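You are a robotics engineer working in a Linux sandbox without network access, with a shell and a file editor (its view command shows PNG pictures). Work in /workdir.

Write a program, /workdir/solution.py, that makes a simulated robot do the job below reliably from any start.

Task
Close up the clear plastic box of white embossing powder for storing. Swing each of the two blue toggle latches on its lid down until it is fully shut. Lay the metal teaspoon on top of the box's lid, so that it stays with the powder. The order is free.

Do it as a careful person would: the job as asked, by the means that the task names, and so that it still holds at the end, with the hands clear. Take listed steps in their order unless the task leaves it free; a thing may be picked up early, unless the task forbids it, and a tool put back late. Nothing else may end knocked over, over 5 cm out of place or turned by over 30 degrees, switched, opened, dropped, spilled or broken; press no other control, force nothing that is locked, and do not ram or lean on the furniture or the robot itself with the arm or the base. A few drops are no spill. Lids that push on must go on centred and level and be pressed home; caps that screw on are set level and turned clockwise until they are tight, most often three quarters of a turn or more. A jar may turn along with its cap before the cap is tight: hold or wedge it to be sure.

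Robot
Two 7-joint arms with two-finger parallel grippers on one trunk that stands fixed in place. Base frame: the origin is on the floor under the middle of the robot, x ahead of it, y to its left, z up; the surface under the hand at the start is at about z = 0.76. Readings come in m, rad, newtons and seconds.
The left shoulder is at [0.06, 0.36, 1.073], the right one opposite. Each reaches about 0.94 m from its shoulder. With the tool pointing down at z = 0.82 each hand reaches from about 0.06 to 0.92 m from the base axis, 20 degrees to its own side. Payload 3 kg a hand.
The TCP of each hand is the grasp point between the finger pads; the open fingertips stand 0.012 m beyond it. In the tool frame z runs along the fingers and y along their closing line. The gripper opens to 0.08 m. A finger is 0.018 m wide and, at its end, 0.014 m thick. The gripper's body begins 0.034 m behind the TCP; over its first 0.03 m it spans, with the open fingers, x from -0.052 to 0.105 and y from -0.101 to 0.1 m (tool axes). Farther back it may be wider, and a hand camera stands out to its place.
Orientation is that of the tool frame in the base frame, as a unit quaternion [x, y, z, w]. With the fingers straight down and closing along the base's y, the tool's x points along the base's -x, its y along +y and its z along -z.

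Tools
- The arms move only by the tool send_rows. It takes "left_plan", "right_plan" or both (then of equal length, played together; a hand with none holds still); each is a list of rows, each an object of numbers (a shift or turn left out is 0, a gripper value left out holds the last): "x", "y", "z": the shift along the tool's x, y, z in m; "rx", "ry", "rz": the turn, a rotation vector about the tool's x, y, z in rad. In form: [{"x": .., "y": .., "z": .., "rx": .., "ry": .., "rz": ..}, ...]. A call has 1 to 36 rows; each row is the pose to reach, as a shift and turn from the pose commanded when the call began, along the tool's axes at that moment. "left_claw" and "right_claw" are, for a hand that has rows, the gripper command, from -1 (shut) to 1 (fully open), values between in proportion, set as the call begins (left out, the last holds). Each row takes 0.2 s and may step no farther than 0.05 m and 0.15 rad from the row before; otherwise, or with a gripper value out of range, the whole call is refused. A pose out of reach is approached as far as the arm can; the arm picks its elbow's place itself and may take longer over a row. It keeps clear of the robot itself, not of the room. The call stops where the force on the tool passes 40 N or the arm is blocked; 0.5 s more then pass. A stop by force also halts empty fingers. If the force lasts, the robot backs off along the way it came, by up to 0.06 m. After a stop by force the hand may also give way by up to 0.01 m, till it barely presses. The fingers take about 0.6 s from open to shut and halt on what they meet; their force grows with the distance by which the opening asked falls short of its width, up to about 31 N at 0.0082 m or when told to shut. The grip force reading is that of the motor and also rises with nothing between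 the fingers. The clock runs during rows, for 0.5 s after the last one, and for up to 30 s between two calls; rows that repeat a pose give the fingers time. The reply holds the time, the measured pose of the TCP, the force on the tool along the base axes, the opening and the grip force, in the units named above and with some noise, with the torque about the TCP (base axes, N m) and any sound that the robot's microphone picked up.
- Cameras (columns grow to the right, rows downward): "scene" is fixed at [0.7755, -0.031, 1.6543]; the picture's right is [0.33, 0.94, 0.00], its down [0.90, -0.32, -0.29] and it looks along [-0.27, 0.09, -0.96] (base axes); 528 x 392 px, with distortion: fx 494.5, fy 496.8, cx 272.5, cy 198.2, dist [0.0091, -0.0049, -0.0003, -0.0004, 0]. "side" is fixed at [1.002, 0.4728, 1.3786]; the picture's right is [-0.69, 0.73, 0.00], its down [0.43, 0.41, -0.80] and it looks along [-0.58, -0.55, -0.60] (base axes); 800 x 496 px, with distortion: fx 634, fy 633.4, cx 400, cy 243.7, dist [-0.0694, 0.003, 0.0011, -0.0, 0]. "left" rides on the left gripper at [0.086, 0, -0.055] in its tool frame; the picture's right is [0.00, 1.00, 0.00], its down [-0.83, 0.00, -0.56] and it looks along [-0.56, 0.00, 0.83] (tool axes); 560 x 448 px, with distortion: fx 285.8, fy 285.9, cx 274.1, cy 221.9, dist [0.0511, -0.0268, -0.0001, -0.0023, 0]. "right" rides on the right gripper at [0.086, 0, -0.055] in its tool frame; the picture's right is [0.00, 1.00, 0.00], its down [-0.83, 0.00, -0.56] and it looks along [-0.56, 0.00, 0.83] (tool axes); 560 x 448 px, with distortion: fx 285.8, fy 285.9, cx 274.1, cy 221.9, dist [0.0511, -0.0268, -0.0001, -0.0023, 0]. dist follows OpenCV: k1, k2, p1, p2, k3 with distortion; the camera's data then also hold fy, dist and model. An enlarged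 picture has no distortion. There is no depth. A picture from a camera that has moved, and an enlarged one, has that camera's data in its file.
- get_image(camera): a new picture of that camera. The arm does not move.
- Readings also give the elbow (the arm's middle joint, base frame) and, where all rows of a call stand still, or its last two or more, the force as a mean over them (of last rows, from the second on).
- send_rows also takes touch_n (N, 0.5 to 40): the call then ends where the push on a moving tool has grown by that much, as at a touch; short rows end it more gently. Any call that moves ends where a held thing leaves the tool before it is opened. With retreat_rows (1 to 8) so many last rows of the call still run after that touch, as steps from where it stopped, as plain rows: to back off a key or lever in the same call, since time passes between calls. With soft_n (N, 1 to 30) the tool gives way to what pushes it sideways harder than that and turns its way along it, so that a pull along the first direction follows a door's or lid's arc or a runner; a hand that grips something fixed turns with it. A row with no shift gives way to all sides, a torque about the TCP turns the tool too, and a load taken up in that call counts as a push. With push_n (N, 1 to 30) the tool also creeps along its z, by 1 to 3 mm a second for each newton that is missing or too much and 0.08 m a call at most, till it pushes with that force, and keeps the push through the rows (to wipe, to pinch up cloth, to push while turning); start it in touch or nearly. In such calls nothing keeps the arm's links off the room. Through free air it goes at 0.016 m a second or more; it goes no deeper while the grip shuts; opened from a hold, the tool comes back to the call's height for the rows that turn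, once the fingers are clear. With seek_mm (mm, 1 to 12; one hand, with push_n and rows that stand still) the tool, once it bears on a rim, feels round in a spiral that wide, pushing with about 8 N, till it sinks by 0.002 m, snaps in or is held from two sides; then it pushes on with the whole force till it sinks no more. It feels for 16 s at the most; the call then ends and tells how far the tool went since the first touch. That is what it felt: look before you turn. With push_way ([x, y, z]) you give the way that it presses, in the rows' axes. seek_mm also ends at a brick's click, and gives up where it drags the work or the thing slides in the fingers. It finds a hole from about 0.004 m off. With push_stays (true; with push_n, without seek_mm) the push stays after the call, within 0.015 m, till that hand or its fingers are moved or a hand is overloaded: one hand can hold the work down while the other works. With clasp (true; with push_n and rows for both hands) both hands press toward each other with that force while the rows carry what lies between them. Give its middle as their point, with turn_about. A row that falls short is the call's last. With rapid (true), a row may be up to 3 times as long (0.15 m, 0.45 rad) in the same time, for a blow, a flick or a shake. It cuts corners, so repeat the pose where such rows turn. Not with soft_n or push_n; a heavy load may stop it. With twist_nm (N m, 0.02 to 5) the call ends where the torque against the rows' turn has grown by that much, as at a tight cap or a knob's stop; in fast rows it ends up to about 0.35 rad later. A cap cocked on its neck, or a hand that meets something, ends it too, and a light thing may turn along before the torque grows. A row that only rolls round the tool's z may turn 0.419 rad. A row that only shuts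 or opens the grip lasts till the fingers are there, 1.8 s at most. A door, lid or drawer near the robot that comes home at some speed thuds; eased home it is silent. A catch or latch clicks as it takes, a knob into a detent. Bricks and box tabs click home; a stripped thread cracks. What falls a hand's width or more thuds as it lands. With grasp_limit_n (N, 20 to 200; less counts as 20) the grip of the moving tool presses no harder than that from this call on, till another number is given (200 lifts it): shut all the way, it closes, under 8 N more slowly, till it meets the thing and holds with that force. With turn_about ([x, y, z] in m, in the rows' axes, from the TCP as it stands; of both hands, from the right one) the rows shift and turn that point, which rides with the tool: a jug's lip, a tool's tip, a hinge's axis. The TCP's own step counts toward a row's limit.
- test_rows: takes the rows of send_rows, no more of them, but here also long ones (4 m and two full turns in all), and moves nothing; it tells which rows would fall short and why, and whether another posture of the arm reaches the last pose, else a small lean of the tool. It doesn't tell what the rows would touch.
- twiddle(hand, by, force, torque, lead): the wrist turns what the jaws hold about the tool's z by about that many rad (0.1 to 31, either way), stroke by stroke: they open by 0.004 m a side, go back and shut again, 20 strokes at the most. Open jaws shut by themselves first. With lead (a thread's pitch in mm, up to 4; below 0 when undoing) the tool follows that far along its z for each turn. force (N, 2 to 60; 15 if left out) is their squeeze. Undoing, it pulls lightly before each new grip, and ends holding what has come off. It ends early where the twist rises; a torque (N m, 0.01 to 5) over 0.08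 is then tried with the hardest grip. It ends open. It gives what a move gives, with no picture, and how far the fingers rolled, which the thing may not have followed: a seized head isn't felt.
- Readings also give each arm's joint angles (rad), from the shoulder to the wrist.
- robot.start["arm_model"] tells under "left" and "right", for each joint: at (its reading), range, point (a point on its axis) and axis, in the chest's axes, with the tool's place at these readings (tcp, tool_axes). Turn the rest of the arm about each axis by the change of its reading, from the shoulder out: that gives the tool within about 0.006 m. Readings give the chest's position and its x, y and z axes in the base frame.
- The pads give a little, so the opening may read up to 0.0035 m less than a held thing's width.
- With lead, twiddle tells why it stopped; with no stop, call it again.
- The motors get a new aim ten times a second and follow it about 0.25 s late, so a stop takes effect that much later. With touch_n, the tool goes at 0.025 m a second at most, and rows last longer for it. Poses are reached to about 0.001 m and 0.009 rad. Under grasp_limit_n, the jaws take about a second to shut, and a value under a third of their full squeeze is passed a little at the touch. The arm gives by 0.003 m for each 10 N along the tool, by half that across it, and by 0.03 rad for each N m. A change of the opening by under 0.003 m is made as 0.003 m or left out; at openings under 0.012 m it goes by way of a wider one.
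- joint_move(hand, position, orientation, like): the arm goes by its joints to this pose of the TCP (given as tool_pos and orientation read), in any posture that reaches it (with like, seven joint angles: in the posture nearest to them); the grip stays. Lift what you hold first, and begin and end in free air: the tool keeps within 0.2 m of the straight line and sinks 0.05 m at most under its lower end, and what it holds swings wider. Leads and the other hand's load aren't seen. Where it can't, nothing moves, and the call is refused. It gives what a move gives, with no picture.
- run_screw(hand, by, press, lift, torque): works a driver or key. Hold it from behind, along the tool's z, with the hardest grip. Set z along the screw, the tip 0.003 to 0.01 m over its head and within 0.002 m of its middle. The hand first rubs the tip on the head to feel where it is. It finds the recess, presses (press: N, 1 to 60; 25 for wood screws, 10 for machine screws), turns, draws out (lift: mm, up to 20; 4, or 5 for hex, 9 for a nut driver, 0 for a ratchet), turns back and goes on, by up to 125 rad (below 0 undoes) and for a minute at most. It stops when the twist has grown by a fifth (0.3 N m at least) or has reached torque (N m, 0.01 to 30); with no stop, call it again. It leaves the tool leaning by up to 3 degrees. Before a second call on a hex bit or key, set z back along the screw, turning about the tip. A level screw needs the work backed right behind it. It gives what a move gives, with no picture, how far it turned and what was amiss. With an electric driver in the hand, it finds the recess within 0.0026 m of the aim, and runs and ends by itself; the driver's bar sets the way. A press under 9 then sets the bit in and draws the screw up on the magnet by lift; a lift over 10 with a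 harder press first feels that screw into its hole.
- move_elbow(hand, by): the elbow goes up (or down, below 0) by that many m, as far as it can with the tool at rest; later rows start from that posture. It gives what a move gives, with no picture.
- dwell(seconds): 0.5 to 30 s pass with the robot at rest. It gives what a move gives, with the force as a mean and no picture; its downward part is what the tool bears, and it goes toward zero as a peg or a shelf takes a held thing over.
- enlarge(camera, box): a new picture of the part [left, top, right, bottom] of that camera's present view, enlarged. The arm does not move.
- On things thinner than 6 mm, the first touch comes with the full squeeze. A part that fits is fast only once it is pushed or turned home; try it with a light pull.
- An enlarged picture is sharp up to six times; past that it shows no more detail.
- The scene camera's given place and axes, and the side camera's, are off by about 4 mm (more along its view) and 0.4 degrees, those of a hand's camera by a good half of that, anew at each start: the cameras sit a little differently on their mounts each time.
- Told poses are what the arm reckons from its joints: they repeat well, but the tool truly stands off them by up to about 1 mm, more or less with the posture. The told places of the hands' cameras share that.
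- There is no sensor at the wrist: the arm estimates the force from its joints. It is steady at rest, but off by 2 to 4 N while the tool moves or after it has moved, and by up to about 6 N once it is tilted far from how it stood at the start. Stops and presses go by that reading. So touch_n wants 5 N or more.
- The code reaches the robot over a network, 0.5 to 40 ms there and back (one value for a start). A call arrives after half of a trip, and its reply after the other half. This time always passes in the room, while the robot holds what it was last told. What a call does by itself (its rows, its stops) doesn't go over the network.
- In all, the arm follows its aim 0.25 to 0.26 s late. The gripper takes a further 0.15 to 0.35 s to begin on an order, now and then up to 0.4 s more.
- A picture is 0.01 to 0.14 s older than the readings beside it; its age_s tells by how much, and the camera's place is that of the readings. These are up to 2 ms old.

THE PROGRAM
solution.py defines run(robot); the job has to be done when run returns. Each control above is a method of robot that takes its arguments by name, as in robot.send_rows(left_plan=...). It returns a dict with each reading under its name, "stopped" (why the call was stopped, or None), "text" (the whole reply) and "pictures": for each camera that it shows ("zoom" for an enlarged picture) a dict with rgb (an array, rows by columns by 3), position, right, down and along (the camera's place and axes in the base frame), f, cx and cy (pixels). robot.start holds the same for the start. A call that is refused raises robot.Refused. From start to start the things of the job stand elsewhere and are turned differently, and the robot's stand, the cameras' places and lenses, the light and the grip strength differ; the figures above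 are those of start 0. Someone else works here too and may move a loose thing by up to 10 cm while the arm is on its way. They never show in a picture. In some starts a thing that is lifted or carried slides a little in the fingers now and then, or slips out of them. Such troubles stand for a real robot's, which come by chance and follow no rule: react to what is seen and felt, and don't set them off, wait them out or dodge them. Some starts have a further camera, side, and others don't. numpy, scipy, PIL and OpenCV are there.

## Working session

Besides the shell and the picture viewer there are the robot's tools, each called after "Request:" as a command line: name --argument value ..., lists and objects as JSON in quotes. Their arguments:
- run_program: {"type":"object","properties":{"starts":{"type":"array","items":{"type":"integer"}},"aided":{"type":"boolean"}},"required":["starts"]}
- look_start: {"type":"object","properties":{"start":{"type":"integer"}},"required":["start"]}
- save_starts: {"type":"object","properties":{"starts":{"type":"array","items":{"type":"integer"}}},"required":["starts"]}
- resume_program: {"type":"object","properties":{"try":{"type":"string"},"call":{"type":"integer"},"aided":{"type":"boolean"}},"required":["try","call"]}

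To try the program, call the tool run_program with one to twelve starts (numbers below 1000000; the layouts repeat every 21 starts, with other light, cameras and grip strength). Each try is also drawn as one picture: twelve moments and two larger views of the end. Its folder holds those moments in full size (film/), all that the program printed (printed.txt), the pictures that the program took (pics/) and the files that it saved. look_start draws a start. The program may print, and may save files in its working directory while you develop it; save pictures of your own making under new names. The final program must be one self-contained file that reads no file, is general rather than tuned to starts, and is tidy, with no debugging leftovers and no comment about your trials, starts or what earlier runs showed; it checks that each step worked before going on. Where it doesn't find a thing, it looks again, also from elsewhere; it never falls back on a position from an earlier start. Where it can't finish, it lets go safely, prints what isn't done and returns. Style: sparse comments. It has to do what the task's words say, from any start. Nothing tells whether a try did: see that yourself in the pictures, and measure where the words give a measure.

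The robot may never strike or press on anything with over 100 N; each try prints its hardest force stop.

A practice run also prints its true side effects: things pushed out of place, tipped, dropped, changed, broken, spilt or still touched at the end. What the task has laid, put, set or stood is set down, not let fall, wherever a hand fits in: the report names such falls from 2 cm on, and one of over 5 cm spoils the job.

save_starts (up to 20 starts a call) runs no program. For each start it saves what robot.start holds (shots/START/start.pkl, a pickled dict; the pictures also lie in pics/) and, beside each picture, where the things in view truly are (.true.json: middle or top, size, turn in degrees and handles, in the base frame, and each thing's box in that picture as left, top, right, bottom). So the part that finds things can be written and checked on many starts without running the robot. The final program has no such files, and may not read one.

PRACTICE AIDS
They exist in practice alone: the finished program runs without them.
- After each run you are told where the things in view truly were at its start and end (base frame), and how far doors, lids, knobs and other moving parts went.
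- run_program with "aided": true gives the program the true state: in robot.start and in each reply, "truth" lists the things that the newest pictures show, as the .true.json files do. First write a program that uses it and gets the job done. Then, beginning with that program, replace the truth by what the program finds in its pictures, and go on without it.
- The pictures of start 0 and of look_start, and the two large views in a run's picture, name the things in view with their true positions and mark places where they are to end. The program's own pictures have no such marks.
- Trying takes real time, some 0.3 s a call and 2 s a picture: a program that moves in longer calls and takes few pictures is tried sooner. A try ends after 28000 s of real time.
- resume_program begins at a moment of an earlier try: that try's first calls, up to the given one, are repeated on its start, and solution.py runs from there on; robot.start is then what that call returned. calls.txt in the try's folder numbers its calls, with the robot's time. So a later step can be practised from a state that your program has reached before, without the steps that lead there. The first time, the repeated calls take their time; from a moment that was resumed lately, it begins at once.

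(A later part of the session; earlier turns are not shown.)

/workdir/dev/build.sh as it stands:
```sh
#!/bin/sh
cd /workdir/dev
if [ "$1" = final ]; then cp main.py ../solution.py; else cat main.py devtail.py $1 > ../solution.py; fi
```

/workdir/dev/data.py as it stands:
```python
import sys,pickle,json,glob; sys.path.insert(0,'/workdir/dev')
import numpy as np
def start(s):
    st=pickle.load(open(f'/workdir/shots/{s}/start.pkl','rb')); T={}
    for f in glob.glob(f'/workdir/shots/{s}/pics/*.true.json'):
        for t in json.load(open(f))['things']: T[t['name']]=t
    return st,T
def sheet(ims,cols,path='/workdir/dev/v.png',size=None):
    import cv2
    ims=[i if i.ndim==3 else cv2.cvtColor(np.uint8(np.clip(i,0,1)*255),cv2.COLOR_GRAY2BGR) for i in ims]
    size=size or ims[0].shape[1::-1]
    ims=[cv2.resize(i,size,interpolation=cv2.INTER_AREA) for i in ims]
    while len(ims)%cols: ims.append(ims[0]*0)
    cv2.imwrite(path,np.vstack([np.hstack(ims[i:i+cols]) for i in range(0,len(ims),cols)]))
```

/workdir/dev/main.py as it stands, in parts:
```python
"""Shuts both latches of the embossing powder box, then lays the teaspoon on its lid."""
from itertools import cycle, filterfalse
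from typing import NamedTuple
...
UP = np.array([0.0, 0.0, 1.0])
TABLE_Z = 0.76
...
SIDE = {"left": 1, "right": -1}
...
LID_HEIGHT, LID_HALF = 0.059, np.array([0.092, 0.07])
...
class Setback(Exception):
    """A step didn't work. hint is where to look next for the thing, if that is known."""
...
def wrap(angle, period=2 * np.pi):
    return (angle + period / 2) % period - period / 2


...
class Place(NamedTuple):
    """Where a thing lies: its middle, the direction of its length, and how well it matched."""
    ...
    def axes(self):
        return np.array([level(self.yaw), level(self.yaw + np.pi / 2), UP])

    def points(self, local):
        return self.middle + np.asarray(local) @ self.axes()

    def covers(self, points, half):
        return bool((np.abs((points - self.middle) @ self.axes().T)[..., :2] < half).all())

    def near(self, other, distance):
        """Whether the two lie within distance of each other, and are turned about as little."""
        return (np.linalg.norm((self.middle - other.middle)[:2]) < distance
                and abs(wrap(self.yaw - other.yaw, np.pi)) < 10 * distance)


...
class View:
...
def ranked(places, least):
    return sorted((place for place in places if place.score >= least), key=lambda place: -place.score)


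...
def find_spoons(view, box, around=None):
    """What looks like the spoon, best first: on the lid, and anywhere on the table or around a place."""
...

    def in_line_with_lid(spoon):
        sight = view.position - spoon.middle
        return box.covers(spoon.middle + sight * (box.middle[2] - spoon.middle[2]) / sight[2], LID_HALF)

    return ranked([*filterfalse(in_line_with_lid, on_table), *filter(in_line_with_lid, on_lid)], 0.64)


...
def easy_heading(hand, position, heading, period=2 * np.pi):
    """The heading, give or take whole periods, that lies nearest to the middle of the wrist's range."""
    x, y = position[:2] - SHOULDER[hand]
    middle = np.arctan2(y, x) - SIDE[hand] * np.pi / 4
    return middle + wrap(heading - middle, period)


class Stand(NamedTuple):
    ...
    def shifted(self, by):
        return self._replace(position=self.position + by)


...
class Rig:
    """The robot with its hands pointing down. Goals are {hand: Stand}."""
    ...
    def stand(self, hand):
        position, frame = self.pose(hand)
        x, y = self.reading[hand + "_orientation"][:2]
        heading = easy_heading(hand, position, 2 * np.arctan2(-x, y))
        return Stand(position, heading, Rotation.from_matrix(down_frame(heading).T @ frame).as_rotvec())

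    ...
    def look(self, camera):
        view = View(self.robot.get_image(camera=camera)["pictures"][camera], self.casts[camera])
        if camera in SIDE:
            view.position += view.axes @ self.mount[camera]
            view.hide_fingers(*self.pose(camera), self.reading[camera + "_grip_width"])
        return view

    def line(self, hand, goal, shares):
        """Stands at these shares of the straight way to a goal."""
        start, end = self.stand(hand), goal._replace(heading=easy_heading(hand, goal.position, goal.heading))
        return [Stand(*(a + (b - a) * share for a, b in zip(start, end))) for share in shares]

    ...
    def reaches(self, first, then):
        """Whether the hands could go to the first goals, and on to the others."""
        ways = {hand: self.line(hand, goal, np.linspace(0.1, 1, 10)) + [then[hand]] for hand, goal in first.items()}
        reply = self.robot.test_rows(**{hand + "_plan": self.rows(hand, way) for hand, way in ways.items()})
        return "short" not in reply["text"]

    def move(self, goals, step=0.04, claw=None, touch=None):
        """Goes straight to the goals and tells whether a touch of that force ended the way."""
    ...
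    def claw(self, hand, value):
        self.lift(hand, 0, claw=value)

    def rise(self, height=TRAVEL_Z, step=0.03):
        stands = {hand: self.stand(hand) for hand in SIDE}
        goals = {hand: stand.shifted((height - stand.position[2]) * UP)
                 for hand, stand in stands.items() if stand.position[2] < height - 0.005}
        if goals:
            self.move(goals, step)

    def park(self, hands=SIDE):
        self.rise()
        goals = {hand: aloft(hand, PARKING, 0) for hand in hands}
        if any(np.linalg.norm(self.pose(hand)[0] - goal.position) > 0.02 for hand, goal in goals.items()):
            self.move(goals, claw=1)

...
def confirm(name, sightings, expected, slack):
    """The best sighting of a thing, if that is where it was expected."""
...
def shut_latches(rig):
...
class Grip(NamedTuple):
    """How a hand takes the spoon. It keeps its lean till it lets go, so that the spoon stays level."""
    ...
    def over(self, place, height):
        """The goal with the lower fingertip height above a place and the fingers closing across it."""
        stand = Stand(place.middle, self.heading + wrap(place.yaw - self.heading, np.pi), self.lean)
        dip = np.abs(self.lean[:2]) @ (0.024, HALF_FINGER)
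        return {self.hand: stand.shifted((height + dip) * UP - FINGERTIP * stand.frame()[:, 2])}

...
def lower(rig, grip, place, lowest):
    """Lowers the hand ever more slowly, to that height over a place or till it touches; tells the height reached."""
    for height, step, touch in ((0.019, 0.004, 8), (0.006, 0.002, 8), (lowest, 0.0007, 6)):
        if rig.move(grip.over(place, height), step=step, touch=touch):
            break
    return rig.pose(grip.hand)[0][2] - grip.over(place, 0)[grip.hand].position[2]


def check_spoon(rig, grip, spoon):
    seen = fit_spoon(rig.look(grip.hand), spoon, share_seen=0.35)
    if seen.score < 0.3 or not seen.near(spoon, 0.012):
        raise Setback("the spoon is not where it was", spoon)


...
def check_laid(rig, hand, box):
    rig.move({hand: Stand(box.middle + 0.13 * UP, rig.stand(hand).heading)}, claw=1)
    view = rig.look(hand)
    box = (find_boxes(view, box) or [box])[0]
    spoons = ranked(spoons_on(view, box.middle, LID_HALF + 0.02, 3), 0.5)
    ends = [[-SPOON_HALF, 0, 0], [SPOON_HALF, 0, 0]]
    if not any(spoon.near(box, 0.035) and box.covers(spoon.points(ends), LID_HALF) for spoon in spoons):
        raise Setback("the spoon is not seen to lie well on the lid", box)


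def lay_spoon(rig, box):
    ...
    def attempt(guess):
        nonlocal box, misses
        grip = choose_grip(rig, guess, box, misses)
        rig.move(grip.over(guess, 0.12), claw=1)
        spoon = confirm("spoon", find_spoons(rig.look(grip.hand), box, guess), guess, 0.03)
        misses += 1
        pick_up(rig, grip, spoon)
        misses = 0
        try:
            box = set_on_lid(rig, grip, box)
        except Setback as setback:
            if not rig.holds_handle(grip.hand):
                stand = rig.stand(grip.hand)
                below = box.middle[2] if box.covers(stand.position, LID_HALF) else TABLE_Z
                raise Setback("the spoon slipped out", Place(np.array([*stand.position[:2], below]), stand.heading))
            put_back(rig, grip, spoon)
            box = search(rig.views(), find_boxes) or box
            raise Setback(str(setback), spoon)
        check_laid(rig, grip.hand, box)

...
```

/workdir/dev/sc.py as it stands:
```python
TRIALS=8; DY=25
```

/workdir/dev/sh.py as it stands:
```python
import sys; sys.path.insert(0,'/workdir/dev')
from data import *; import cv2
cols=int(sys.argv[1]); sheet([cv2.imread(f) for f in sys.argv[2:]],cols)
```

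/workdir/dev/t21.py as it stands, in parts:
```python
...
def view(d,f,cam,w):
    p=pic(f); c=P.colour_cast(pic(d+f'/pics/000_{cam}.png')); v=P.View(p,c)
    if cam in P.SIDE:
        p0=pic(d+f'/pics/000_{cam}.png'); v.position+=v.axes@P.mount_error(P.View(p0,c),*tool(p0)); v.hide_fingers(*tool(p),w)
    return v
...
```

```bash
cd /workdir/runs/015_start4; awk '/=== scenario 0 -0.085/{f=1} f' log.txt | grep -v "^move\|^reaches" | cut -c1-150 | sed -n 8,60p; ls pics | tail -130 | head -20 | tr '\n' ' '
```

```text
--- lay
look scene
  find_spoons  2.0s
look side
  find_spoons (0.6287 -0.0383 0.8181 -66.7 s0.68) 2.1s
look left
  find_spoons  2.0s
look right
  find_spoons  2.1s
look left
  find_spoons  2.2s
look right
  find_spoons  2.0s
look left
  find_spoons  2.2s
look right
  find_spoons (0.6834 -0.0606 0.8181 -149.2 s0.64) 2.0s
look left
  find_spoons  2.0s
look right
  find_spoons  2.0s
look right
  find_spoons  0.8s
SETBACK the spoon is not in sight
look scene
  find_spoons  1.9s
look side
  find_spoons (0.6292 -0.0392 0.8181 -66.8 s0.68) 2.2s
look left
  find_spoons  2.1s
look right
  find_spoons  2.0s
look left
  find_spoons  2.1s
look right
  find_spoons  2.1s
look left
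  find_spoons  2.0s
look right
  find_spoons (0.6835 -0.0606 0.8181 -150.0 s0.65) 2.0s
look left
  find_spoons  2.2s
look right
  find_spoons  1.9s
look right
  find_spoons (0.6191 -0.0658 0.7600 -13.7 s0.64) 0.8s
SETBACK the spoon is not where it was
look right
  find_spoons  0.8s
SETBACK the spoon is not in sight
look scene
  find_spoons  2.1s
look side
460_left.json 460_left.png 461_right.json 461_right.png 463_left.json 463_left.png 464_right.json 464_right.png 466_left.json 466_left.png 467_right.json 467_right.png 469_left.json 469_left.png 470_right.json 470_right.png 474_right.json 474_right.png 477_scene.json 477_scene.png 
```

```bash
cd /workdir/runs/015_start4/pics; python ../../../dev/sh.py 2 474_right.png 477_scene.png 467_right.png $(ls 4*_side.png | tail -1)
```

```text
(no output)
```

View /workdir/dev/v.png

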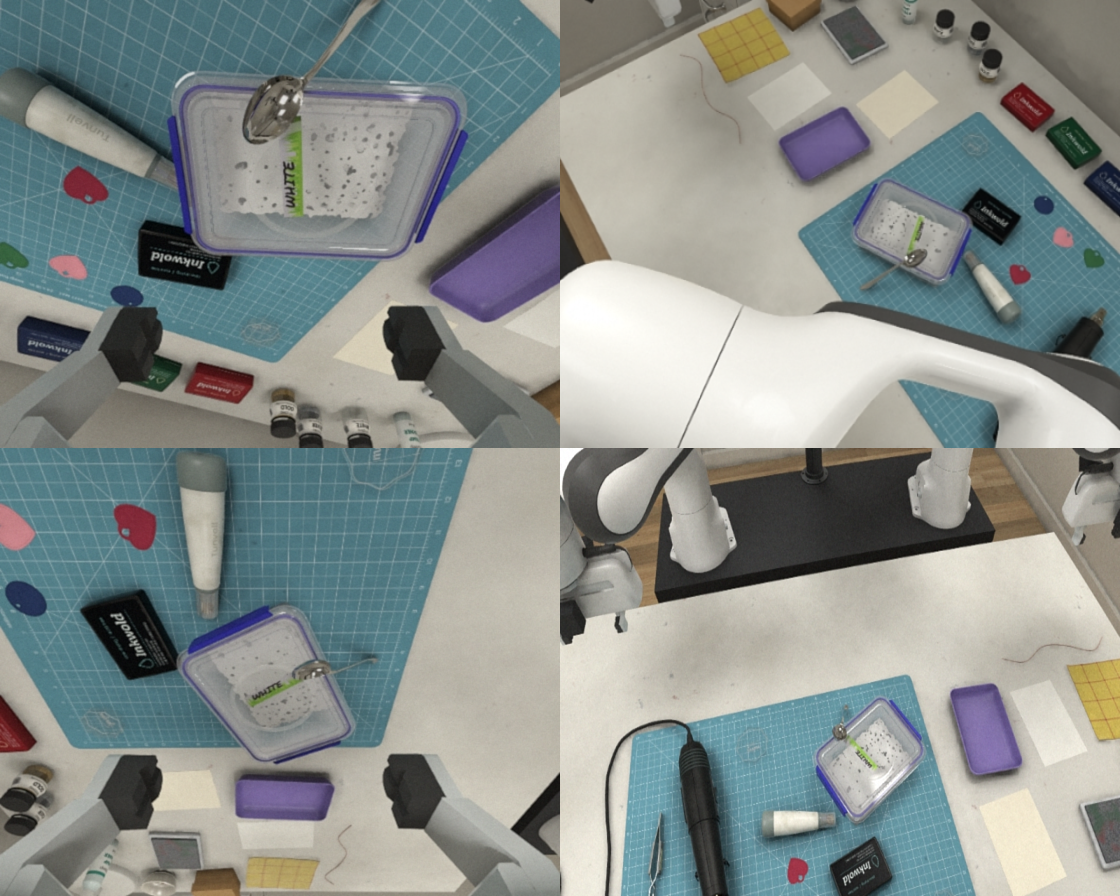

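```bash
cd /workdir/dev; python - <<'E'
s=open('main.py').read()
s=s.replace('''def check_spoon(rig, grip, spoon):''','''def sweep_past(rig, box, place):
    """Draws shut fingers, tipped in under the lid, toward the robot along the side of the box nearest to a place."""
    beside = box.axes()[:2] @ (place.middle - box.middle)
    side = np.argmax(np.abs(beside) - LID_HALF)
    outward, along = box.axes()[side] * np.sign(beside[side]), box.axes()[1 - side]
    foot = box.middle + LID_HALF[side] * outward - LID_HEIGHT * UP
    start, end = (Place(foot - np.sign(along[0]) * reach * along, np.arctan2(outward[1], outward[0]))
                  for reach in (-LID_HALF[1 - side] - 0.015, LID_HALF[1 - side] + 0.04))
    for hand in SIDE:
        grip = Grip(hand, start.yaw, np.array([0.0, 0.6, 0.0]))
        if outward[0] < 0 and rig.reaches(grip.over(start, 0.12), grip.over(end, 0)):
            rig.park([other for other in SIDE if other != hand])
            rig.move(grip.over(start, 0.12), claw=-1)
            rig.move(grip.over(end, lower(rig, grip, start, 0.005)), step=0.005, touch=10)
            return


def see_spoon(rig, grip, box, guess):
    """The spoon as seen from above a guess. One that lies or leans against the box is first swept clear."""
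    rig.move(grip.over(guess, 0.12), claw=1)
    sightings = find_spoons(rig.look(grip.hand), box, guess)
    place = (sightings or [guess])[0]
    by_the_rim = box.covers(place.middle, LID_HALF + 0.022) and not box.covers(place.middle, LID_HALF - 0.045)
    if by_the_rim and not (sightings and place.middle[2] > TABLE_Z):
        sweep_past(rig, box, place)
        raise Setback("the spoon seemed to lie against the box")
    return confirm("spoon", sightings, guess, 0.03)


def check_spoon(rig, grip, spoon):''')
s=s.replace('''        rig.move(grip.over(guess, 0.12), claw=1)
        spoon = confirm("spoon", find_spoons(rig.look(grip.hand), box, guess), guess, 0.03)
''','''        spoon = see_spoon(rig, grip, box, guess)
''')
open('main.py','w').write(s)
E
cat > edge.py <<'E'

def _rel(robot, box):
    t = {x["name"]: x for x in robot.get_image(camera="scene")["truth"]}; s = t.get("teaspoon"); b = t.get("powder box lid")
    if s is None or b is None: return "unseen"
    c = np.array(s["centre"]); loc = box.axes() @ (c - box.middle)
    return "%s z%.3f yaw %.0f tilt %s box %s" % (np.round(loc[:2], 3), c[2], np.degrees(wrap(np.radians(s["yaw"]) - box.yaw, np.pi)), s.get("tilt"), np.round((np.array(b["centre"][:2]) - box.middle[:2]) * 1000))
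_set, _sweep = set_on_lid, sweep_past
_todo = []
def set_on_lid(rig, grip, box):
    if not _todo: return _set(rig, grip, box)
    b, local, dyaw = _todo.pop(); p = b.points([*local, 0]); t = Place(p, b.yaw + np.radians(dyaw))
    grip = grip._replace(heading=easy_heading(grip.hand, p, t.yaw, np.pi))
    rig.rise(0.862); rig.move(grip.over(t, 0.03), step=0.025); rig.claw(grip.hand, -0.5)
    way = (b.middle - p) / np.linalg.norm(b.middle - p)
    rig.move({grip.hand: rig.stand(grip.hand).shifted(0.02 * way)}, claw=-1); rig.claw(grip.hand, -1)
    print("drop", np.round(local, 3), round(dyaw), "->", _rel(rig.robot, b))
    raise Setback("test drop")
def sweep_past(rig, box, place):
    _sweep(rig, box, place); rig.rise(); print("  swept ->", _rel(rig.robot, box._replace(yaw=wrap(box.yaw, np.pi))))
ATTEMPTS = 9
def run(robot):
    rig = Rig(robot); box = shut_latches(rig); box = box._replace(yaw=wrap(box.yaw, np.pi))
    rng = np.random.default_rng(int(abs(robot.start["left_tool_pos"][0]) * 1e4) + SEED)
    for n in range(TRIALS):
        e, dyaw = rng.uniform(0.0, 0.025), rng.uniform(-DY, DY)
        local = (rng.uniform(-0.08, 0.05), -0.07 - e) if rng.random() < LONG else (-0.092 - e, rng.uniform(-0.06, 0.01))
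        _todo[:] = [(box, local, dyaw)]; print("=== scenario", n, file=_log); t0 = rig.reading["clock"]
        try: lay_spoon(rig, box); ok = "OK"
        except Setback as x: ok = "FAILED " + str(x)
        rig.park(); print("  ->", ok, "%.0fs" % (rig.reading["clock"] - t0), _rel(robot, box))
        if ok != "OK": break
E
echo "TRIALS=5; DY=25; LONG=0.7; SEED=0" > sc.py; ./build.sh "sc.py edge.py"
```

```text
(no output)
```

Request:
run_program --starts '[5,7]' --aided true

```text
start 5: the program ran to its end; ended at 573 s after 400 calls; force stops 0; side effects: none; picture: runs/019_start5/film.png
truly, at the start (base frame, m): right powder box latch middle [0.724, -0.069, 0.821], turned to 100.0 degrees (shut 0.0, open 100.0); left powder box latch middle [0.637, 0.103, 0.821], turned to 100.0 degrees (shut 0.0, open 100.0); teaspoon middle [0.34, -0.038, 0.767], turned -123.0 degrees; powder box lid middle [0.681, 0.017, 0.815], turned -63.0 degrees; large clear stamp middle [0.595, -0.205, 0.769], turned -82.0 degrees; heat tool switch middle [0.678, -0.277, 0.792], turned to -0.0 degrees (shut 0.0, open -22.0); heat tool middle [0.712, -0.3, 0.792], turned 10.0 degrees; anti-static powder brush middle [0.742, -0.131, 0.778], turned 13.0 degrees; craft mat middle [0.75, -0.15, 0.761], turned -90.0 degrees; wire stand middle [0.777, -0.289, 0.773], turned to -0.0 degrees (shut 0.0, open 62.0); cross-lock tweezers middle [0.757, -0.391, 0.77], turned -6.0 degrees; tweezer arm middle [0.739, -0.397, 0.768], turned to -0.0 degrees (shut 0.0, open 4.0); brush cap middle [0.748, -0.077, 0.774], turned 13.0 degrees; powder tray middle [0.665, 0.27, 0.77], turned -4.0 degrees; embossing powder box middle [0.681, 0.017, 0.789], turned -63.0 degrees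; heart tag middle [0.803, -0.144, 0.763], turned -69.0 degrees
truly, at the end (base frame, m): right powder box latch middle [0.72, -0.067, 0.811], turned to -0.0 degrees (shut 0.0, open 100.0); left powder box latch middle [0.639, 0.099, 0.811], turned to -0.0 degrees (shut 0.0, open 100.0); teaspoon middle [0.682, 0.014, 0.827], turned 116.0 degrees; powder box lid middle [0.68, 0.016, 0.815], turned -64.0 degrees; piece of twine middle [0.541, 0.518, 0.761]; scrap paper middle [0.675, 0.42, 0.76], its own corners [[0.598, 0.468, 0.76], [0.604, 0.364, 0.76], [0.752, 0.371, 0.76], [0.746, 0.476, 0.76]], 100% lying open; dust cloth middle [0.665, 0.595, 0.761], its own corners [[0.592, 0.68, 0.761], [0.579, 0.523, 0.764], [0.735, 0.509, 0.764], [0.749, 0.667, 0.762]], 100% lying open; heat tool switch middle [0.679, -0.278, 0.792], turned to -0.0 degrees (shut 0.0, open -22.0); heat tool middle [0.713, -0.301, 0.792], turned 10.0 degrees; tweezer arm middle [0.739, -0.398, 0.768], turned to -0.0 degrees (shut 0.0, open 4.0); cross-lock tweezers middle [0.757, -0.392, 0.77], turned -6.0 degrees; gel pen middle [0.603, -0.725, 0.764], turned -92.0 degrees; powder tray middle [0.669, 0.27, 0.77], turned -2.0 degrees; heat tool cord middle [0.768, -0.554, 0.768]; large clear stamp middle [0.596, -0.206, 0.769], turned -82.0 degrees; wire stand middle [0.778, -0.29, 0.773], turned to -0.0 degrees (shut 0.0, open 62.0)
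truly, parts that move: right powder box latch turns from 0 (shut) to 100 (open) degrees: 100 at the start, -0 to 100 on the way, -0 at the end; left powder box latch turns from 0 (shut) to 100 (open) degrees: 100 at the start, -0 to 100 on the way, -0 at the end; heat tool switch turns from 0 (shut) to -22 (open) degrees: -0 at the start, -0 to -0 on the way, -0 at the end; wire stand turns from 0 (shut) to 62 (open) degrees: -0 at the start, -0 to -0 on the way, -0 at the end; tweezer arm turns from 0 (shut) to 4 (open) degrees: -0 at the start, -0 to -0 on the way, -0 at the end
Setback: the spoon slipped out.
Setback: the spoon is not in sight.
Setback: the spoon is not seen to lie well on the lid.
Setback: the spoon is not where it was.
  -> OK 101s [ 0.006 -0.   ] z0.826 yaw -1 tilt 13 box [ 0. -0.]
drop [-0.06  -0.075] -2 -> [-0.078 -0.129] z0.771 yaw -39 tilt 176 box [ 0. -0.]
Setback: the spoon slipped out.
Setback: the spoon is not where it was.
Setback: the spoon slipped out.
Setback: the fingers did not close on the handle.
Setback: the spoon slipped out.
  -> OK 123s [ 0.01 -0.  ] z0.827 yaw 3 tilt 176 box [-1. -2.]
Setback: the spoon is not where it was.
Setback: the spoon is not where it was.
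Setback: the spoon is not where it was.
drop [-0.069 -0.071] -23 -> [-0.102 -0.151] z0.767 yaw -42 tilt 177 box [-1. -2.]
Setback: the spoon slipped out.
Setback: the spoon slipped out.
Setback: the spoon is not where it was.
  -> OK 109s [ 0.001 -0.001] z0.827 yaw -1 tilt 176 box [-1. -2.]
drop [ 0.049 -0.086] 13 -> [ 0.048 -0.086] z0.771 yaw 13 tilt 176 box [-1. -2.]
Setback: the spoon slipped out.
  swept -> [-0.191 -0.087] z0.768 yaw 22 tilt 176 box [-1. -2.]
Setback: the spoon seemed to lie against the box.
  -> OK 112s [-0.001  0.001] z0.827 yaw -0 tilt 176 box [ 0. -1.]
drop [ 0.015 -0.073] 7 -> [ 0.017 -0.076] z0.771 yaw -4 tilt 176 box [ 0. -1.]
Setback: the spoon slipped out.
  swept -> [-0.197 -0.04 ] z0.768 yaw -44 tilt 176 box [ 0. -1.]
Setback: the spoon seemed to lie against the box.
Setback: the spoon slipped out.
  -> OK 113s [ 0.004 -0.001] z0.827 yaw -0 tilt 176 box [-1. -2.]

start 7: the program crashed; ended at 497 s after 284 calls; force stops 0; side effects: none; picture: runs/019_start7/film.png
truly, at the start (base frame, m): right powder box latch middle [0.724, -0.069, 0.821], turned to 100.0 degrees (shut 0.0, open 100.0); left powder box latch middle [0.637, 0.104, 0.821], turned to 100.0 degrees (shut 0.0, open 100.0); teaspoon middle [0.362, 0.072, 0.767], turned 136.0 degrees; powder box lid middle [0.681, 0.017, 0.815], turned -63.0 degrees; heat tool switch middle [0.678, -0.277, 0.792], turned to -0.0 degrees (shut 0.0, open -22.0); heat tool middle [0.712, -0.3, 0.792], turned 10.0 degrees; powder tray middle [0.665, 0.27, 0.77], turned -4.0 degrees; large clear stamp middle [0.595, -0.205, 0.769], turned -82.0 degrees; cross-lock tweezers middle [0.757, -0.39, 0.77], turned -6.0 degrees; scrap paper middle [0.675, 0.42, 0.76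], its own corners [[0.598, 0.469, 0.76], [0.604, 0.364, 0.76], [0.752, 0.371, 0.76], [0.746, 0.476, 0.76]], 100% lying open; wire stand middle [0.777, -0.289, 0.773], turned to -0.0 degrees (shut 0.0, open 62.0); tweezer arm middle [0.739, -0.397, 0.768], turned to -0.0 degrees (shut 0.0, open 4.0); anti-static powder brush middle [0.742, -0.131, 0.778], turned 13.0 degrees; craft mat middle [0.75, -0.15, 0.761], turned -90.0 degrees; embossing powder box middle [0.681, 0.017, 0.789], turned -63.0 degrees; piece of twine middle [0.54, 0.518, 0.761]
truly, at the end (base frame, m): right powder box latch middle [0.714, -0.072, 0.811], turned to -0.0 degrees (shut 0.0, open 100.0); left powder box latch middle [0.637, 0.097, 0.811], turned to -0.0 degrees (shut 0.0, open 100.0); teaspoon middle [0.591, 0.157, 0.769], turned -102.0 degrees; powder box lid middle [0.675, 0.012, 0.815], turned -66.0 degrees; embossing powder box middle [0.675, 0.012, 0.789], turned -66.0 degrees; powder tray middle [0.665, 0.274, 0.77], turned -6.0 degrees; card front middle [0.85, 0.27, 0.76], turned -86.0 degrees; small clear stamp middle [0.91, 0.095, 0.769], turned -70.0 degrees; ink pad lid middle [0.833, -0.035, 0.775], turned -76.0 degrees; watermark ink pad middle [0.833, -0.035, 0.77], turned -76.0 degrees; brush cap middle [0.748, -0.077, 0.774], turned 13.0 degrees; scrap paper middle [0.675, 0.42, 0.76], its own corners [[0.598, 0.469, 0.76], [0.604, 0.364, 0.76], [0.752, 0.371, 0.76], [0.746, 0.476, 0.76]], 100% lying open; anti-static powder brush middle [0.742, -0.131, 0.778], turned 13.0 degrees; craft mat middle [0.75, -0.15, 0.761], turned -90.0 degrees; heart tag middle [0.803, -0.144, 0.763], turned -69.0 degrees; round tag middle [0.935, -0.075, 0.763], turned -60.0 degrees
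truly, parts that move: right powder box latch turns from 0 (shut) to 100 (open) degrees: 100 at the start, -0 to 100 on the way, -0 at the end; left powder box latch turns from 0 (shut) to 100 (open) degrees: 100 at the start, -0 to 100 on the way, -0 at the end; heat tool switch turns from 0 (shut) to -22 (open) degrees: -0 at the start, -0 to -0 on the way, -0 at the end; wire stand turns from 0 (shut) to 62 (open) degrees: -0 at the start, -0 to -0 on the way, -0 at the end; tweezer arm turns from 0 (shut) to 4 (open) degrees: -0 at the start, -0 to -0 on the way, -0 at the end
t was.
  -> OK 99s [-0.009 -0.005] z0.827 yaw -3 tilt 176 box [-4. -1.]
drop [ 0.009 -0.079] -13 -> [ 0.013 -0.089] z0.771 yaw -15 tilt 176 box [-4. -1.]
Setback: the spoon slipped out.
  swept -> [-0.017 -0.082] z0.771 yaw 15 tilt 176 box [-4. -1.]
Setback: the spoon seemed to lie against the box.
  swept -> [-0.146 -0.108] z0.768 yaw -81 tilt 176 box [-1.  1.]
Setback: the spoon seemed to lie against the box.
  -> OK 188s [ 0.012 -0.005] z0.827 yaw -2 tilt 176 box [-6. -1.]
drop [-0.1    0.003] -7 -> [-0.103  0.003] z0.827 yaw -6 tilt 176 box [-6. -1.]
Setback: the spoon slipped out.
Traceback (most recent call last):
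  File "solution.py", line 819, in run
    try: lay_spoon(rig, box); ok = "OK"
         ~~~~~~~~~^^^^^^^^^^
  File "solution.py", line 734, in lay_spoon
    persist(rig, "spoon", lambda view: find_spoons(view, box), attempt)
    ~~~~~~~^^^^^^^^^^^^^^^^^^^^^^^^^^^^^^^^^^^^^^^^^^^^^^^^^^^^^^^^^^^^
  File "solution.py", line 488, in persist
    return attempt(guess)
  File "solution.py", line 718, in attempt
    spoon = see_spoon(rig, grip, box, guess)
  File "solution.py", line 643, in see_spoon
    sweep_past(rig, box, place)
    ~~~~~~~~~~^^^^^^^^^^^^^^^^^
  File "solution.py", line 810, in sweep_past
    _sweep(rig, box, place); rig.rise(); print("  swept ->", _rel(rig.robot, box._replace(yaw=wrap(box.yaw, np.pi))))
    ~~~~~~^^^^^^^^^^^^^^^^^
  File "solution.py", line 632, in sweep_past
    rig.move(grip.over(end, lower(rig, grip, start, 0.005)), step=0.005, touch=10)
                            ~~~~~^^^^^^^^^^^^^^^^^^^^^^^^^
  File "solution.py", line 614, in lower
    if rig.move(grip.over(place, height), step=step, touch=touch):
       ~~~~~~~~^^^^^^^^^^^^^^^^^^^^^^^^^^^^^^^^^^^^^^^^^^^^^^^^^^
  File "solution.py", line 777, in _m
    try: return _move(self, goals, *a, **k)
                ~~~~~^^^^^^^^^^^^^^^^^^^^^^
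  File "solution.py", line 427, in move
    self.reading = self.robot.send_rows(**plans, **options)
                   ~~~~~~~~~~~~~~~~~~~~^^^^^^^^^^^^^^^^^^^^
Refused: row 1 steps farther than a row can; nothing moved
```

```bash
cd /workdir/runs; head -12 019_start7/printed.txt | cut -c1-150; tail -22 019_start7/log.txt | cut -c1-200; echo; awk '/=== scenario 0/{f=1} /=== scenario 1/{f=0} f' 019_start5/log.txt | grep -v "^reaches" | cut -c1-150 | sed -n 14,60p
```

```text
drop [-0.098 -0.05 ] 4 -> [-0.086 -0.073] z0.770 yaw -25 tilt 18 box [0. 1.]
Setback: the spoon slipped out.
  swept -> [-0.13  -0.102] z0.770 yaw -42 tilt 13 box [0. 1.]
Setback: the spoon seemed to lie against the box.
  -> OK 112s [-0.    -0.001] z0.826 yaw -2 tilt 13 box [-1. -0.]
drop [-0.033 -0.091] -8 -> [-0.026 -0.109] z0.771 yaw -7 tilt 176 box [-1. -0.]
Setback: the spoon slipped out.
Setback: the spoon is not where it was.
Setback: the fingers did not get down beside the spoon.
Setback: the spoon is not where it was.
  -> OK 99s [-0.009 -0.005] z0.827 yaw -3 tilt 176 box [-4. -1.]
drop [ 0.009 -0.079] -13 -> [ 0.013 -0.089] z0.771 yaw -15 tilt 176 box [-4. -1.]
move t=464.6 {'step': 0.0007, 'touch': 6} r [ 0.6824 -0.0023  0.8319] err [-0.2  0.6  0. ] w0.0400 F[1.  2.  0.8]  
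look right
  fit_spoon (0.6845 -0.0065 0.8184 -64.0 s0.70) 0.1s
move t=466.0 {'claw': -1} r [ 0.6824 -0.0023  0.832 ] err [0.  0.  0.1] w0.0048 F[1.1 2.1 0.9]  
move t=466.9 {} r [ 0.682  -0.0017  0.8614] err [-0.4  0.6 -0.6] w0.0048 F[ 2.7  0.8 -0.3]  
move t=468.4 {'step': 0.025} r [0.6385 0.1053 0.8608] err [-0.5 -0.4  0.4] w0.0048 F[ 1.4 -1.6 -1.5]  
move t=469.5 {'claw': -0.5} r [0.6385 0.1051 0.8607] err [ 0.  -0.2 -0.1] w0.0196 F[ 1.4 -1.5 -1.2]  
move t=470.8 {'claw': -1} r [0.6467 0.0871 0.8608] err [-0.2  0.1  0.1] w0.0000 F[ 1.9  0.  -0.7]  
move t=471.5 {'claw': -1} r [0.6467 0.0871 0.8607] err [ 0.   0.  -0.1] w0.0000 F[ 1.9  0.1 -0.7]  
SETBACK test drop
SETBACK the spoon slipped out
move t=472.2 {} r [0.6475 0.0866 0.8901] err [ 0.8 -0.5  0.1] w0.0000 F[0.9 0.8 1.4]  
move t=475.7 {'claw': 1} r [ 0.4995 -0.4799  1.0024] err [-0.5  0.1  2.4] w0.0800 F[ 2.1  1.5 -0.1]  
reaches {'left': (-70, array([0., 0., 0.]))} True
move t=478.6 {'claw': 1} l [0.6463 0.0873 0.9503] err [-0.4  0.2 -0.1] w0.0800 F[ 0.6  1.6 -1.4]  
look left
  find_spoons (0.6487 0.0778 0.7600 -68.0 s0.71) (0.6481 0.0782 0.7600 -68.5 s0.70) 0.8s
reaches {'left': (117, array([0. , 0.6, 0. ]))} True
move t=487.1 {'claw': -1} l [0.7119 0.1409 0.8939] err [-0.4 -0.9 -0.8] w0.0000 F[ 0.4  0.3 -0.2]  
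move t=494.1 {'step': 0.004, 'touch': 8} l [0.7124 0.1423 0.7946] err [0.1 0.5 0.9] w0.0000 F[1.5 1.3 1.9]  
move t=496.0 {'step': 0.002, 'touch': 8} l [0.7119 0.1424 0.7805] err [-0.4  0.6 -0.2] w0.0000 F[-0.6  3.1  2.6]  
move t=497.1 {'step': 0.0007, 'touch': 6} l [0.7107 0.1414 0.7801] err [-1.6 -0.4  0.4] w0.0000 F[-0.5  2.1  1.6]  

look left
  fit_spoon (0.3441 -0.0306 0.7600 -122.8 s0.76) 0.1s
move t=38.9 {'claw': -1} l [ 0.3431 -0.0325  0.7731] err [0. 0. 0.] w0.0058 F[-0.3 -0.7  0.1]  
move t=40.0 {} l [ 0.3432 -0.0322  0.8624] err [0.1 0.3 0.4] w0.0072 F[ 0.3  0.  -1.3]  
SETBACK stopped in row 1 (left hand): the held thing left the tool; the commanded pose i
move t=40.5 {'step': 0.025} l [ 0.3489 -0.0298  0.8614] err [-247.9 -120.3    1.2] w0.0000 F[-0.2 -0.1 -0.9] stopped in row 1 (left hand): the held th
SETBACK the spoon slipped out
move t=41.2 {} l [ 0.3492 -0.0292  0.8895] err [ 0.3  0.6 -0.5] w0.0000 F[ 0.1 -1.6 -1.1]  
move t=42.5 {'claw': 1} l [ 0.3489 -0.0304  0.8926] err [ 0.  -0.6  0.6] w0.0799 F[ 0.3 -1.9 -1.3]  
look left
  find_spoons  0.8s
SETBACK the spoon is not in sight
move t=47.3 {'claw': 1} l [0.5009 0.4796 1.0015] err [ 0.9 -0.4  1.5] w0.0799 F[-1.1 -0.7 -0.8] r [ 0.5004 -0.4806  0.9998] err [ 0.4 -0.6 -0.2] w0.07
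look scene
  find_spoons (0.4245 0.0842 0.7600 -121.8 s0.95) 2.2s
move t=53.5 {'claw': 1} l [0.4229 0.0846 0.891 ] err [-1.6  0.4 -1. ] w0.0799 F[-0.3  0.4  0.2]  
look left
  find_spoons (0.4186 0.0920 0.7600 -122.0 s0.92) 0.8s
move t=55.2 {'claw': 0.0} l [0.4208 0.0957 0.841 ] err [ 0.1  0.3 -1. ] w0.0400 F[-1.2 -1.4  0.4]  
look left
  fit_spoon (0.4189 0.0947 0.7600 -122.4 s0.89) 0.1s
move t=58.4 {'step': 0.004, 'touch': 8} l [0.4207 0.095  0.7917] err [-0.  -0.4  0.7] w0.0400 F[ 0.1 -0.3 -0.3]  
move t=60.4 {'step': 0.002, 'touch': 8} l [0.4206 0.0949 0.7781] err [-0.1 -0.5  0.1] w0.0400 F[-1.   0.2  0.5]  
move t=62.3 {'step': 0.0007, 'touch': 6} l [0.4212 0.0959 0.7735] err [0.5 0.5 0. ] w0.0400 F[-0.6 -0.5 -0.8]  
look left
  fit_spoon (0.4191 0.0937 0.7600 -120.9 s0.74) 0.0s
move t=63.7 {'claw': -1} l [0.4211 0.096  0.7735] err [-0.1  0.1  0. ] w0.0058 F[-0.7 -0.4 -1. ]  
move t=65.4 {} l [0.4202 0.096  0.8598] err [-0.9  0.  -0.4] w0.0058 F[ 0.8  0.6 -1.7]  
move t=68.2 {'step': 0.025} l [0.681  0.0177 0.8603] err [ 0.2 -0.6  0.1] w0.0058 F[-0.7 -0.1  0.3]  
look left
  find_boxes (0.6813 0.0179 0.8190 -63.6 s0.95) (0.7018 -0.0233 0.8191 -63.5 s0.82) 0.1s
move t=69.4 {'step': 0.004, 'touch': 8} l [0.6812 0.018  0.8489] err [-0.1  0.1 -0.3] w0.0058 F[-0.1 -0.1  0.1]  
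move t=71.4 {'step': 0.002, 'touch': 8} l [0.6818 0.018  0.8361] err [ 0.5  0.1 -0.1] w0.0058 F[-1.2  1.1 -0.4]  
move t=74.3 {'step': 0.0007, 'touch': 6} l [0.6819 0.0179 0.8323] err [ 0.6 -0.  12.1] w0.0054 F[-1.   0.1  0.3] stopped in row 12 (left hand): the fo
look left
  find_boxes (0.6838 0.0127 0.8201 -63.8 s0.89) 0.1s
move t=75.4 {'claw': -0.5} l [0.6819 0.0179 0.8323] err [0. 0. 0.] w0.0205 F[-0.7  0.5 -0.6]  
move t=76.7 {'step': 0.01} l [0.6813 0.018  0.862 ] err [-0.6  0.1 -0.3] w0.0205 F[ 0.2  0.4 -1.1]  
move t=78.3 {'claw': 1} l [0.6812 0.0178 0.9481] err [-0.1 -0.1 -0.1] w0.0796 F[-0.8 -1.3 -0.9]  
look left
  find_boxes (0.6815 0.0186 0.8181 -63.7 s0.93) 0.1s
  fit_spoon (0.6907 0.0151 0.8181 -34.1 s0.68) 0.1s
  fit_spoon (0.7463 -0.0255 0.8181 25.8 s-0.24) 0.1s
  fit_spoon (0.6341 0.0251 0.8181 99.8 s0.33) 0.1s
SETBACK the spoon is not seen to lie well on the lid
move t=79.6 {'claw': 1} l [0.6816 0.0186 0.9501] err [ 0.1  0.  -0. ] w0.0796 F[-0.3 -0.8 -1.1]  
look left
```

```bash
cd /workdir/runs; awk '/=== scenario 1/{f=1} /=== scenario 3/{f=0} f' 019_start7/log.txt | grep -v "^reaches\|^look" | awk '/test drop/{g=1;n=0} g&&n++<31' | cut -c1-175
```

```text
SETBACK test drop
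SETBACK the spoon slipped out
move t=167.6 {} l [0.6048 0.0054 0.8906] err [ 0.2 -0.7  0.6] w0.0000 F[ 2.4 -0.4  0.2]  
move t=169.0 {'claw': 1} l [0.6019 0.0053 0.8973] err [-0.   0.5 -0.6] w0.0800 F[ 2.1 -0.2  1.7]  
  find_spoons (0.5727 -0.0104 0.7600 108.5 s0.81) 0.9s
SETBACK the spoon is not where it was
move t=173.1 {'claw': 1} l [0.4993 0.4798 1.0002] err [-0.7 -0.2  0.2] w0.0800 F[ 0.  -1.8  1.1]  
move t=177.2 {'claw': 1} r [ 0.572  -0.0116  0.8965] err [ 1.6  0.  -0.8] w0.0796 F[-0.2  0.6  0.3]  
  find_spoons (0.5727 -0.0150 0.7600 112.2 s0.83) 0.8s
move t=179.5 {'claw': -0.5} r [ 0.5711 -0.0206  0.847 ] err [-0.8 -0.5 -0.3] w0.0200 F[1.9 0.8 2.8]  
  fit_spoon (0.5721 -0.0138 0.7600 112.6 s0.87) 0.0s
move t=182.7 {'step': 0.004, 'touch': 8} r [ 0.5718 -0.02    0.7962] err [-0.1  0.1 -0.1] w0.0200 F[1.6 0.5 2.9]  
move t=184.6 {'step': 0.002, 'touch': 8} r [ 0.573  -0.0197  0.7919] err [1.1 0.4 8.6] w0.0200 F[ 1.3 -0.2  2.5] stopped in row 7 (right hand): the force on the tool changed b
SETBACK the fingers did not get down beside the spoon
move t=185.9 {} r [ 0.5718 -0.0202  0.8905] err [-1.2 -0.5  0.5] w0.0200 F[ 1.9  0.6 -1. ]  
move t=187.1 {'claw': 1} r [ 0.5708 -0.0154  0.8963] err [ 0.4  0.8 -0.8] w0.0800 F[ 1.9 -0.2  0.9]  
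  find_spoons (0.5637 -0.0794 0.7600 104.6 s0.83) 0.8s
SETBACK the spoon is not where it was
move t=191.9 {'claw': 1} l [0.5005 0.4803 0.9997] err [ 0.5  0.3 -0.3] w0.0800 F[ 1.6 -0.1 -0.5] r [ 0.5016 -0.4804  1.0002] err [ 1.6 -0.4  0.2] w0.0800 F[1.7 1.3 0.1]  
  find_spoons (0.5623 -0.0686 0.7600 102.8 s0.84) 2.1s
move t=197.7 {'claw': 1} r [ 0.5599 -0.0688  0.8947] err [-0.9  0.6 -0.8] w0.0800 F[ 1.6 -1.   1.5]  
  find_spoons (0.5622 -0.0772 0.7600 108.3 s0.82) 0.8s
move t=200.0 {'claw': -0.5} r [ 0.5623 -0.0826  0.8454] err [ 0.2 -0.7 -0.1] w0.0204 F[1.2 0.6 3.3]  
  fit_spoon (0.5621 -0.0768 0.7600 108.7 s0.84) 0.1s
move t=203.2 {'step': 0.004, 'touch': 8} r [ 0.5625 -0.0823  0.7948] err [ 0.4 -0.4  0.3] w0.0204 F[-0.1  0.1  3.1]  
move t=205.1 {'step': 0.002, 'touch': 8} r [ 0.5615 -0.0817  0.7815] err [-0.6  0.2  0. ] w0.0204 F[0.9 0.  2.5]  
move t=207.0 {'step': 0.0007, 'touch': 6} r [ 0.5619 -0.0817  0.7785] err [-0.2  0.2  1.5] w0.0204 F[0. 2. 7.]  
  fit_spoon (0.5645 -0.0845 0.7600 109.4 s0.68) 0.1s
move t=208.4 {'claw': -1} r [ 0.5622 -0.0816  0.7774] err [ 0.3  0.1 -1.1] w0.0056 F[2.1 0.8 4.8]  
move t=210.1 {} r [ 0.5616 -0.0824  0.8624] err [-0.6 -0.8 -1.4] w0.0056 F[ 0.1  1.  -0.2]  
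move t=212.1 {'step': 0.025} r [0.6791 0.0148 0.8646] err [-0.5  0.6  0.8] w0.0056 F[-0.1 -0.2  0.5]  
SETBACK test drop
SETBACK the spoon slipped out
move t=280.9 {} l [ 0.6311 -0.0174  0.8891] err [-0.1  0.1 -0.9] w0.0000 F[ 0.6 -0.1  0. ]  
move t=284.5 {'claw': 1} l [0.5023 0.4809 0.9998] err [ 2.3  0.9 -0.2] w0.0796 F[ 0.5 -0.3  0.3]  
move t=288.6 {'claw': 1} r [ 0.6302 -0.019   0.9497] err [-1.  -1.5 -0.7] w0.0800 F[1.8 1.4 0.1]  
  find_spoons (0.6088 -0.0389 0.7600 98.4 s0.73) 0.8s
move t=294.5 {'claw': -1} r [ 0.6606 -0.1138  0.8939] err [ 0.   1.  -0.8] w0.0000 F[0.6 0.8 1.9]  
move t=300.8 {'step': 0.004, 'touch': 8} r [ 0.6608 -0.115   0.7934] err [ 0.2 -0.2 -0.3] w0.0000 F[2.9 0.8 2.5]  
move t=302.7 {'step': 0.002, 'touch': 8} r [ 0.6604 -0.1149  0.7806] err [-0.2 -0.1 -0.1] w0.0000 F[ 0.8 -0.2  2.4]  
move t=303.6 {'step': 0.0007, 'touch': 6} r [ 0.6607 -0.1148  0.7799] err [ 0.1 -0.   0.2] w0.0000 F[1.8 0.6 2. ]  
move t=314.2 {'step': 0.005, 'touch': 10} r [0.5523 0.0984 0.7801] err [-0.6 -0.2  0.2] w0.0000 F[ 2.3 -0.6  1.1]  
move t=315.6 {} r [0.5525 0.098  0.8903] err [ 0.2 -0.4  0.3] w0.0000 F[ 2.2  0.3 -0.3]  
SETBACK the spoon seemed to lie against the box
move t=323.2 {'claw': 1} l [0.5004 0.4801 1.0005] err [0.4 0.1 0.5] w0.0796 F[-0.6  0.2 -1.1] r [ 0.4998 -0.4806  1.    ] err [-0.2 -0.6  0. ] w0.0796 F[0.5 0.4 0.8]  
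  find_spoons  2.1s
  find_spoons  2.3s
move t=330.9 {'claw': 1} l [0.4193 0.4496 1.0002] err [-0.7 -0.4  0.2] w0.0796 F[ 0.9  0.6 -0.6] r [ 0.4196 -0.4497  1.0003] err [-0.4  0.3  0.3] w0.0796 F[2.2 0.9 1.2]  
  find_spoons (0.5954 0.0010 0.7600 128.0 s0.70) 2.1s
  find_spoons  1.9s
move t=337.7 {'claw': 1} l [0.4199 0.1497 1.0003] err [-0.1 -0.3  0.3] w0.0796 F[-0.1  0.3 -0.8] r [ 0.4222 -0.1509  0.9993] err [ 2.2 -0.9 -0.7] w0.0796 F[1.5 2.2 1.5]  
  find_spoons (0.5964 -0.0028 0.7600 131.1 s0.81) 2.1s
move t=343.0 {'claw': 1} l [0.5009 0.4798 1.0004] err [ 0.9 -0.2  0.4] w0.0796 F[-0.4  0.3  0.4]  
move t=345.1 {'claw': 1} r [ 0.593  -0.0037  0.896 ] err [-0.7  0.4 -2. ] w0.0796 F[-0.1  0.2  1.6]  
  find_spoons (0.6013 -0.0117 0.7600 133.8 s0.69) 0.9s
move t=349.6 {'claw': -1} r [ 0.661  -0.1151  0.895 ] err [ 0.4 -0.3  0.3] w0.0000 F[1.2 2.9 1.1]  
move t=356.6 {'step': 0.004, 'touch': 8} r [ 0.6608 -0.115   0.7943] err [ 0.2 -0.2  0.6] w0.0000 F[ 0.8 -0.3  2.7]  
move t=358.5 {'step': 0.002, 'touch': 8} r [ 0.6612 -0.1154  0.7805] err [ 0.6 -0.6 -0.2] w0.0000 F[1.4 0.7 1.7]  
move t=359.4 {'step': 0.0007, 'touch': 6} r [ 0.6602 -0.1137  0.7796] err [-0.4  1.1 -0.1] w0.0000 F[2.3 1.5 1.7]  
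move t=370.0 {'step': 0.005, 'touch': 10} r [0.5533 0.0984 0.7793] err [ 0.4 -0.2 -0.3] w0.0000 F[ 1.9 -1.1  2.9]  
move t=371.4 {} r [0.553  0.0974 0.8901] err [-0.3 -1.   0.1] w0.0000 F[1.6 0.  1.2]  
SETBACK the spoon seemed to lie against the box
```

```bash
cd /workdir/dev; python - <<'E'
s=open('main.py').read()
def rep(a,b):
    global s
    assert s.count(a)==1,a
    s=s.replace(a,b)
rep('''    def in_line_with_lid(spoon):
        sight = view.position - spoon.middle
        return box.covers(spoon.middle + sight * (box.middle[2] - spoon.middle[2]) / sight[2], LID_HALF)

    return ranked([*filterfalse(in_line_with_lid, on_table), *filter(in_line_with_lid, on_lid)], 0.64)
''','''    def behind_lid(spoon):
        sight = view.position - spoon.middle
        return box.covers(spoon.middle + sight * (box.middle[2] - spoon.middle[2]) / sight[2], LID_HALF)

    return ranked([spoon for spoon in on_table if not behind_lid(spoon)]
                  + [spoon for spoon in on_lid if box.covers(spoon.middle, LID_HALF + 0.015)], 0.64)
''')
rep("from itertools import cycle, filterfalse","from itertools import cycle")
rep('''        start, end = self.stand(hand), goal._replace(heading=easy_heading(hand, goal.position, goal.heading))
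''','''        start = self.stand(hand)
        turn = wrap(goal.heading - start.heading)
        heading = start.heading + turn if abs(turn) < 0.5 else easy_heading(hand, goal.position, goal.heading)
        end = goal._replace(heading=heading)
''')
rep('''            self.reading = self.robot.send_rows(**plans, **options)
''','''            try:
                self.reading = self.robot.send_rows(**plans, **options)
            except self.robot.Refused as refusal:
                raise Setback(str(refusal)) from refusal
''')
rep('''    for hand in SIDE:
        grip = Grip(hand, start.yaw, np.array([0.0, 0.6, 0.0]))
''','''    for hand in sorted(SIDE, key=lambda hand: SIDE[hand] * outward[1]):
        grip = Grip(hand, start.yaw, np.array([0.0, 0.6, 0.0]))
''')
rep('''    if not any(spoon.near(box, 0.035) and box.covers(spoon.points(ends), LID_HALF) for spoon in spoons):
''','''    if not any(box.covers(spoon.middle, 0.03) and box.covers(spoon.points(ends), LID_HALF) for spoon in spoons):
''')
open('main.py','w').write(s)
E
sed -i 's/^    rig.rise(0.862); rig.move(grip.over(t, 0.03), step=0.025); rig.claw(grip.hand, -0.5)/    try: rig.rise(0.862); rig.move(grip.over(t, 0.03), step=0.025)\n    except Setback: _todo.append((b, local, dyaw)); raise\n    rig.claw(grip.hand, -0.5)/; s/^ATTEMPTS = 9/ATTEMPTS = 12/; s/rng.uniform(0.0, 0.025), rng.uniform(-DY, DY)/rng.uniform(0.003, 0.02), rng.uniform(8, DY) * rng.choice([-1, 1])/' edge.py
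echo "TRIALS=3; DY=35; LONG=0.8; SEED=1" > sc.py; ./build.sh "sc.py edge.py"
```

```text
(no output)
```

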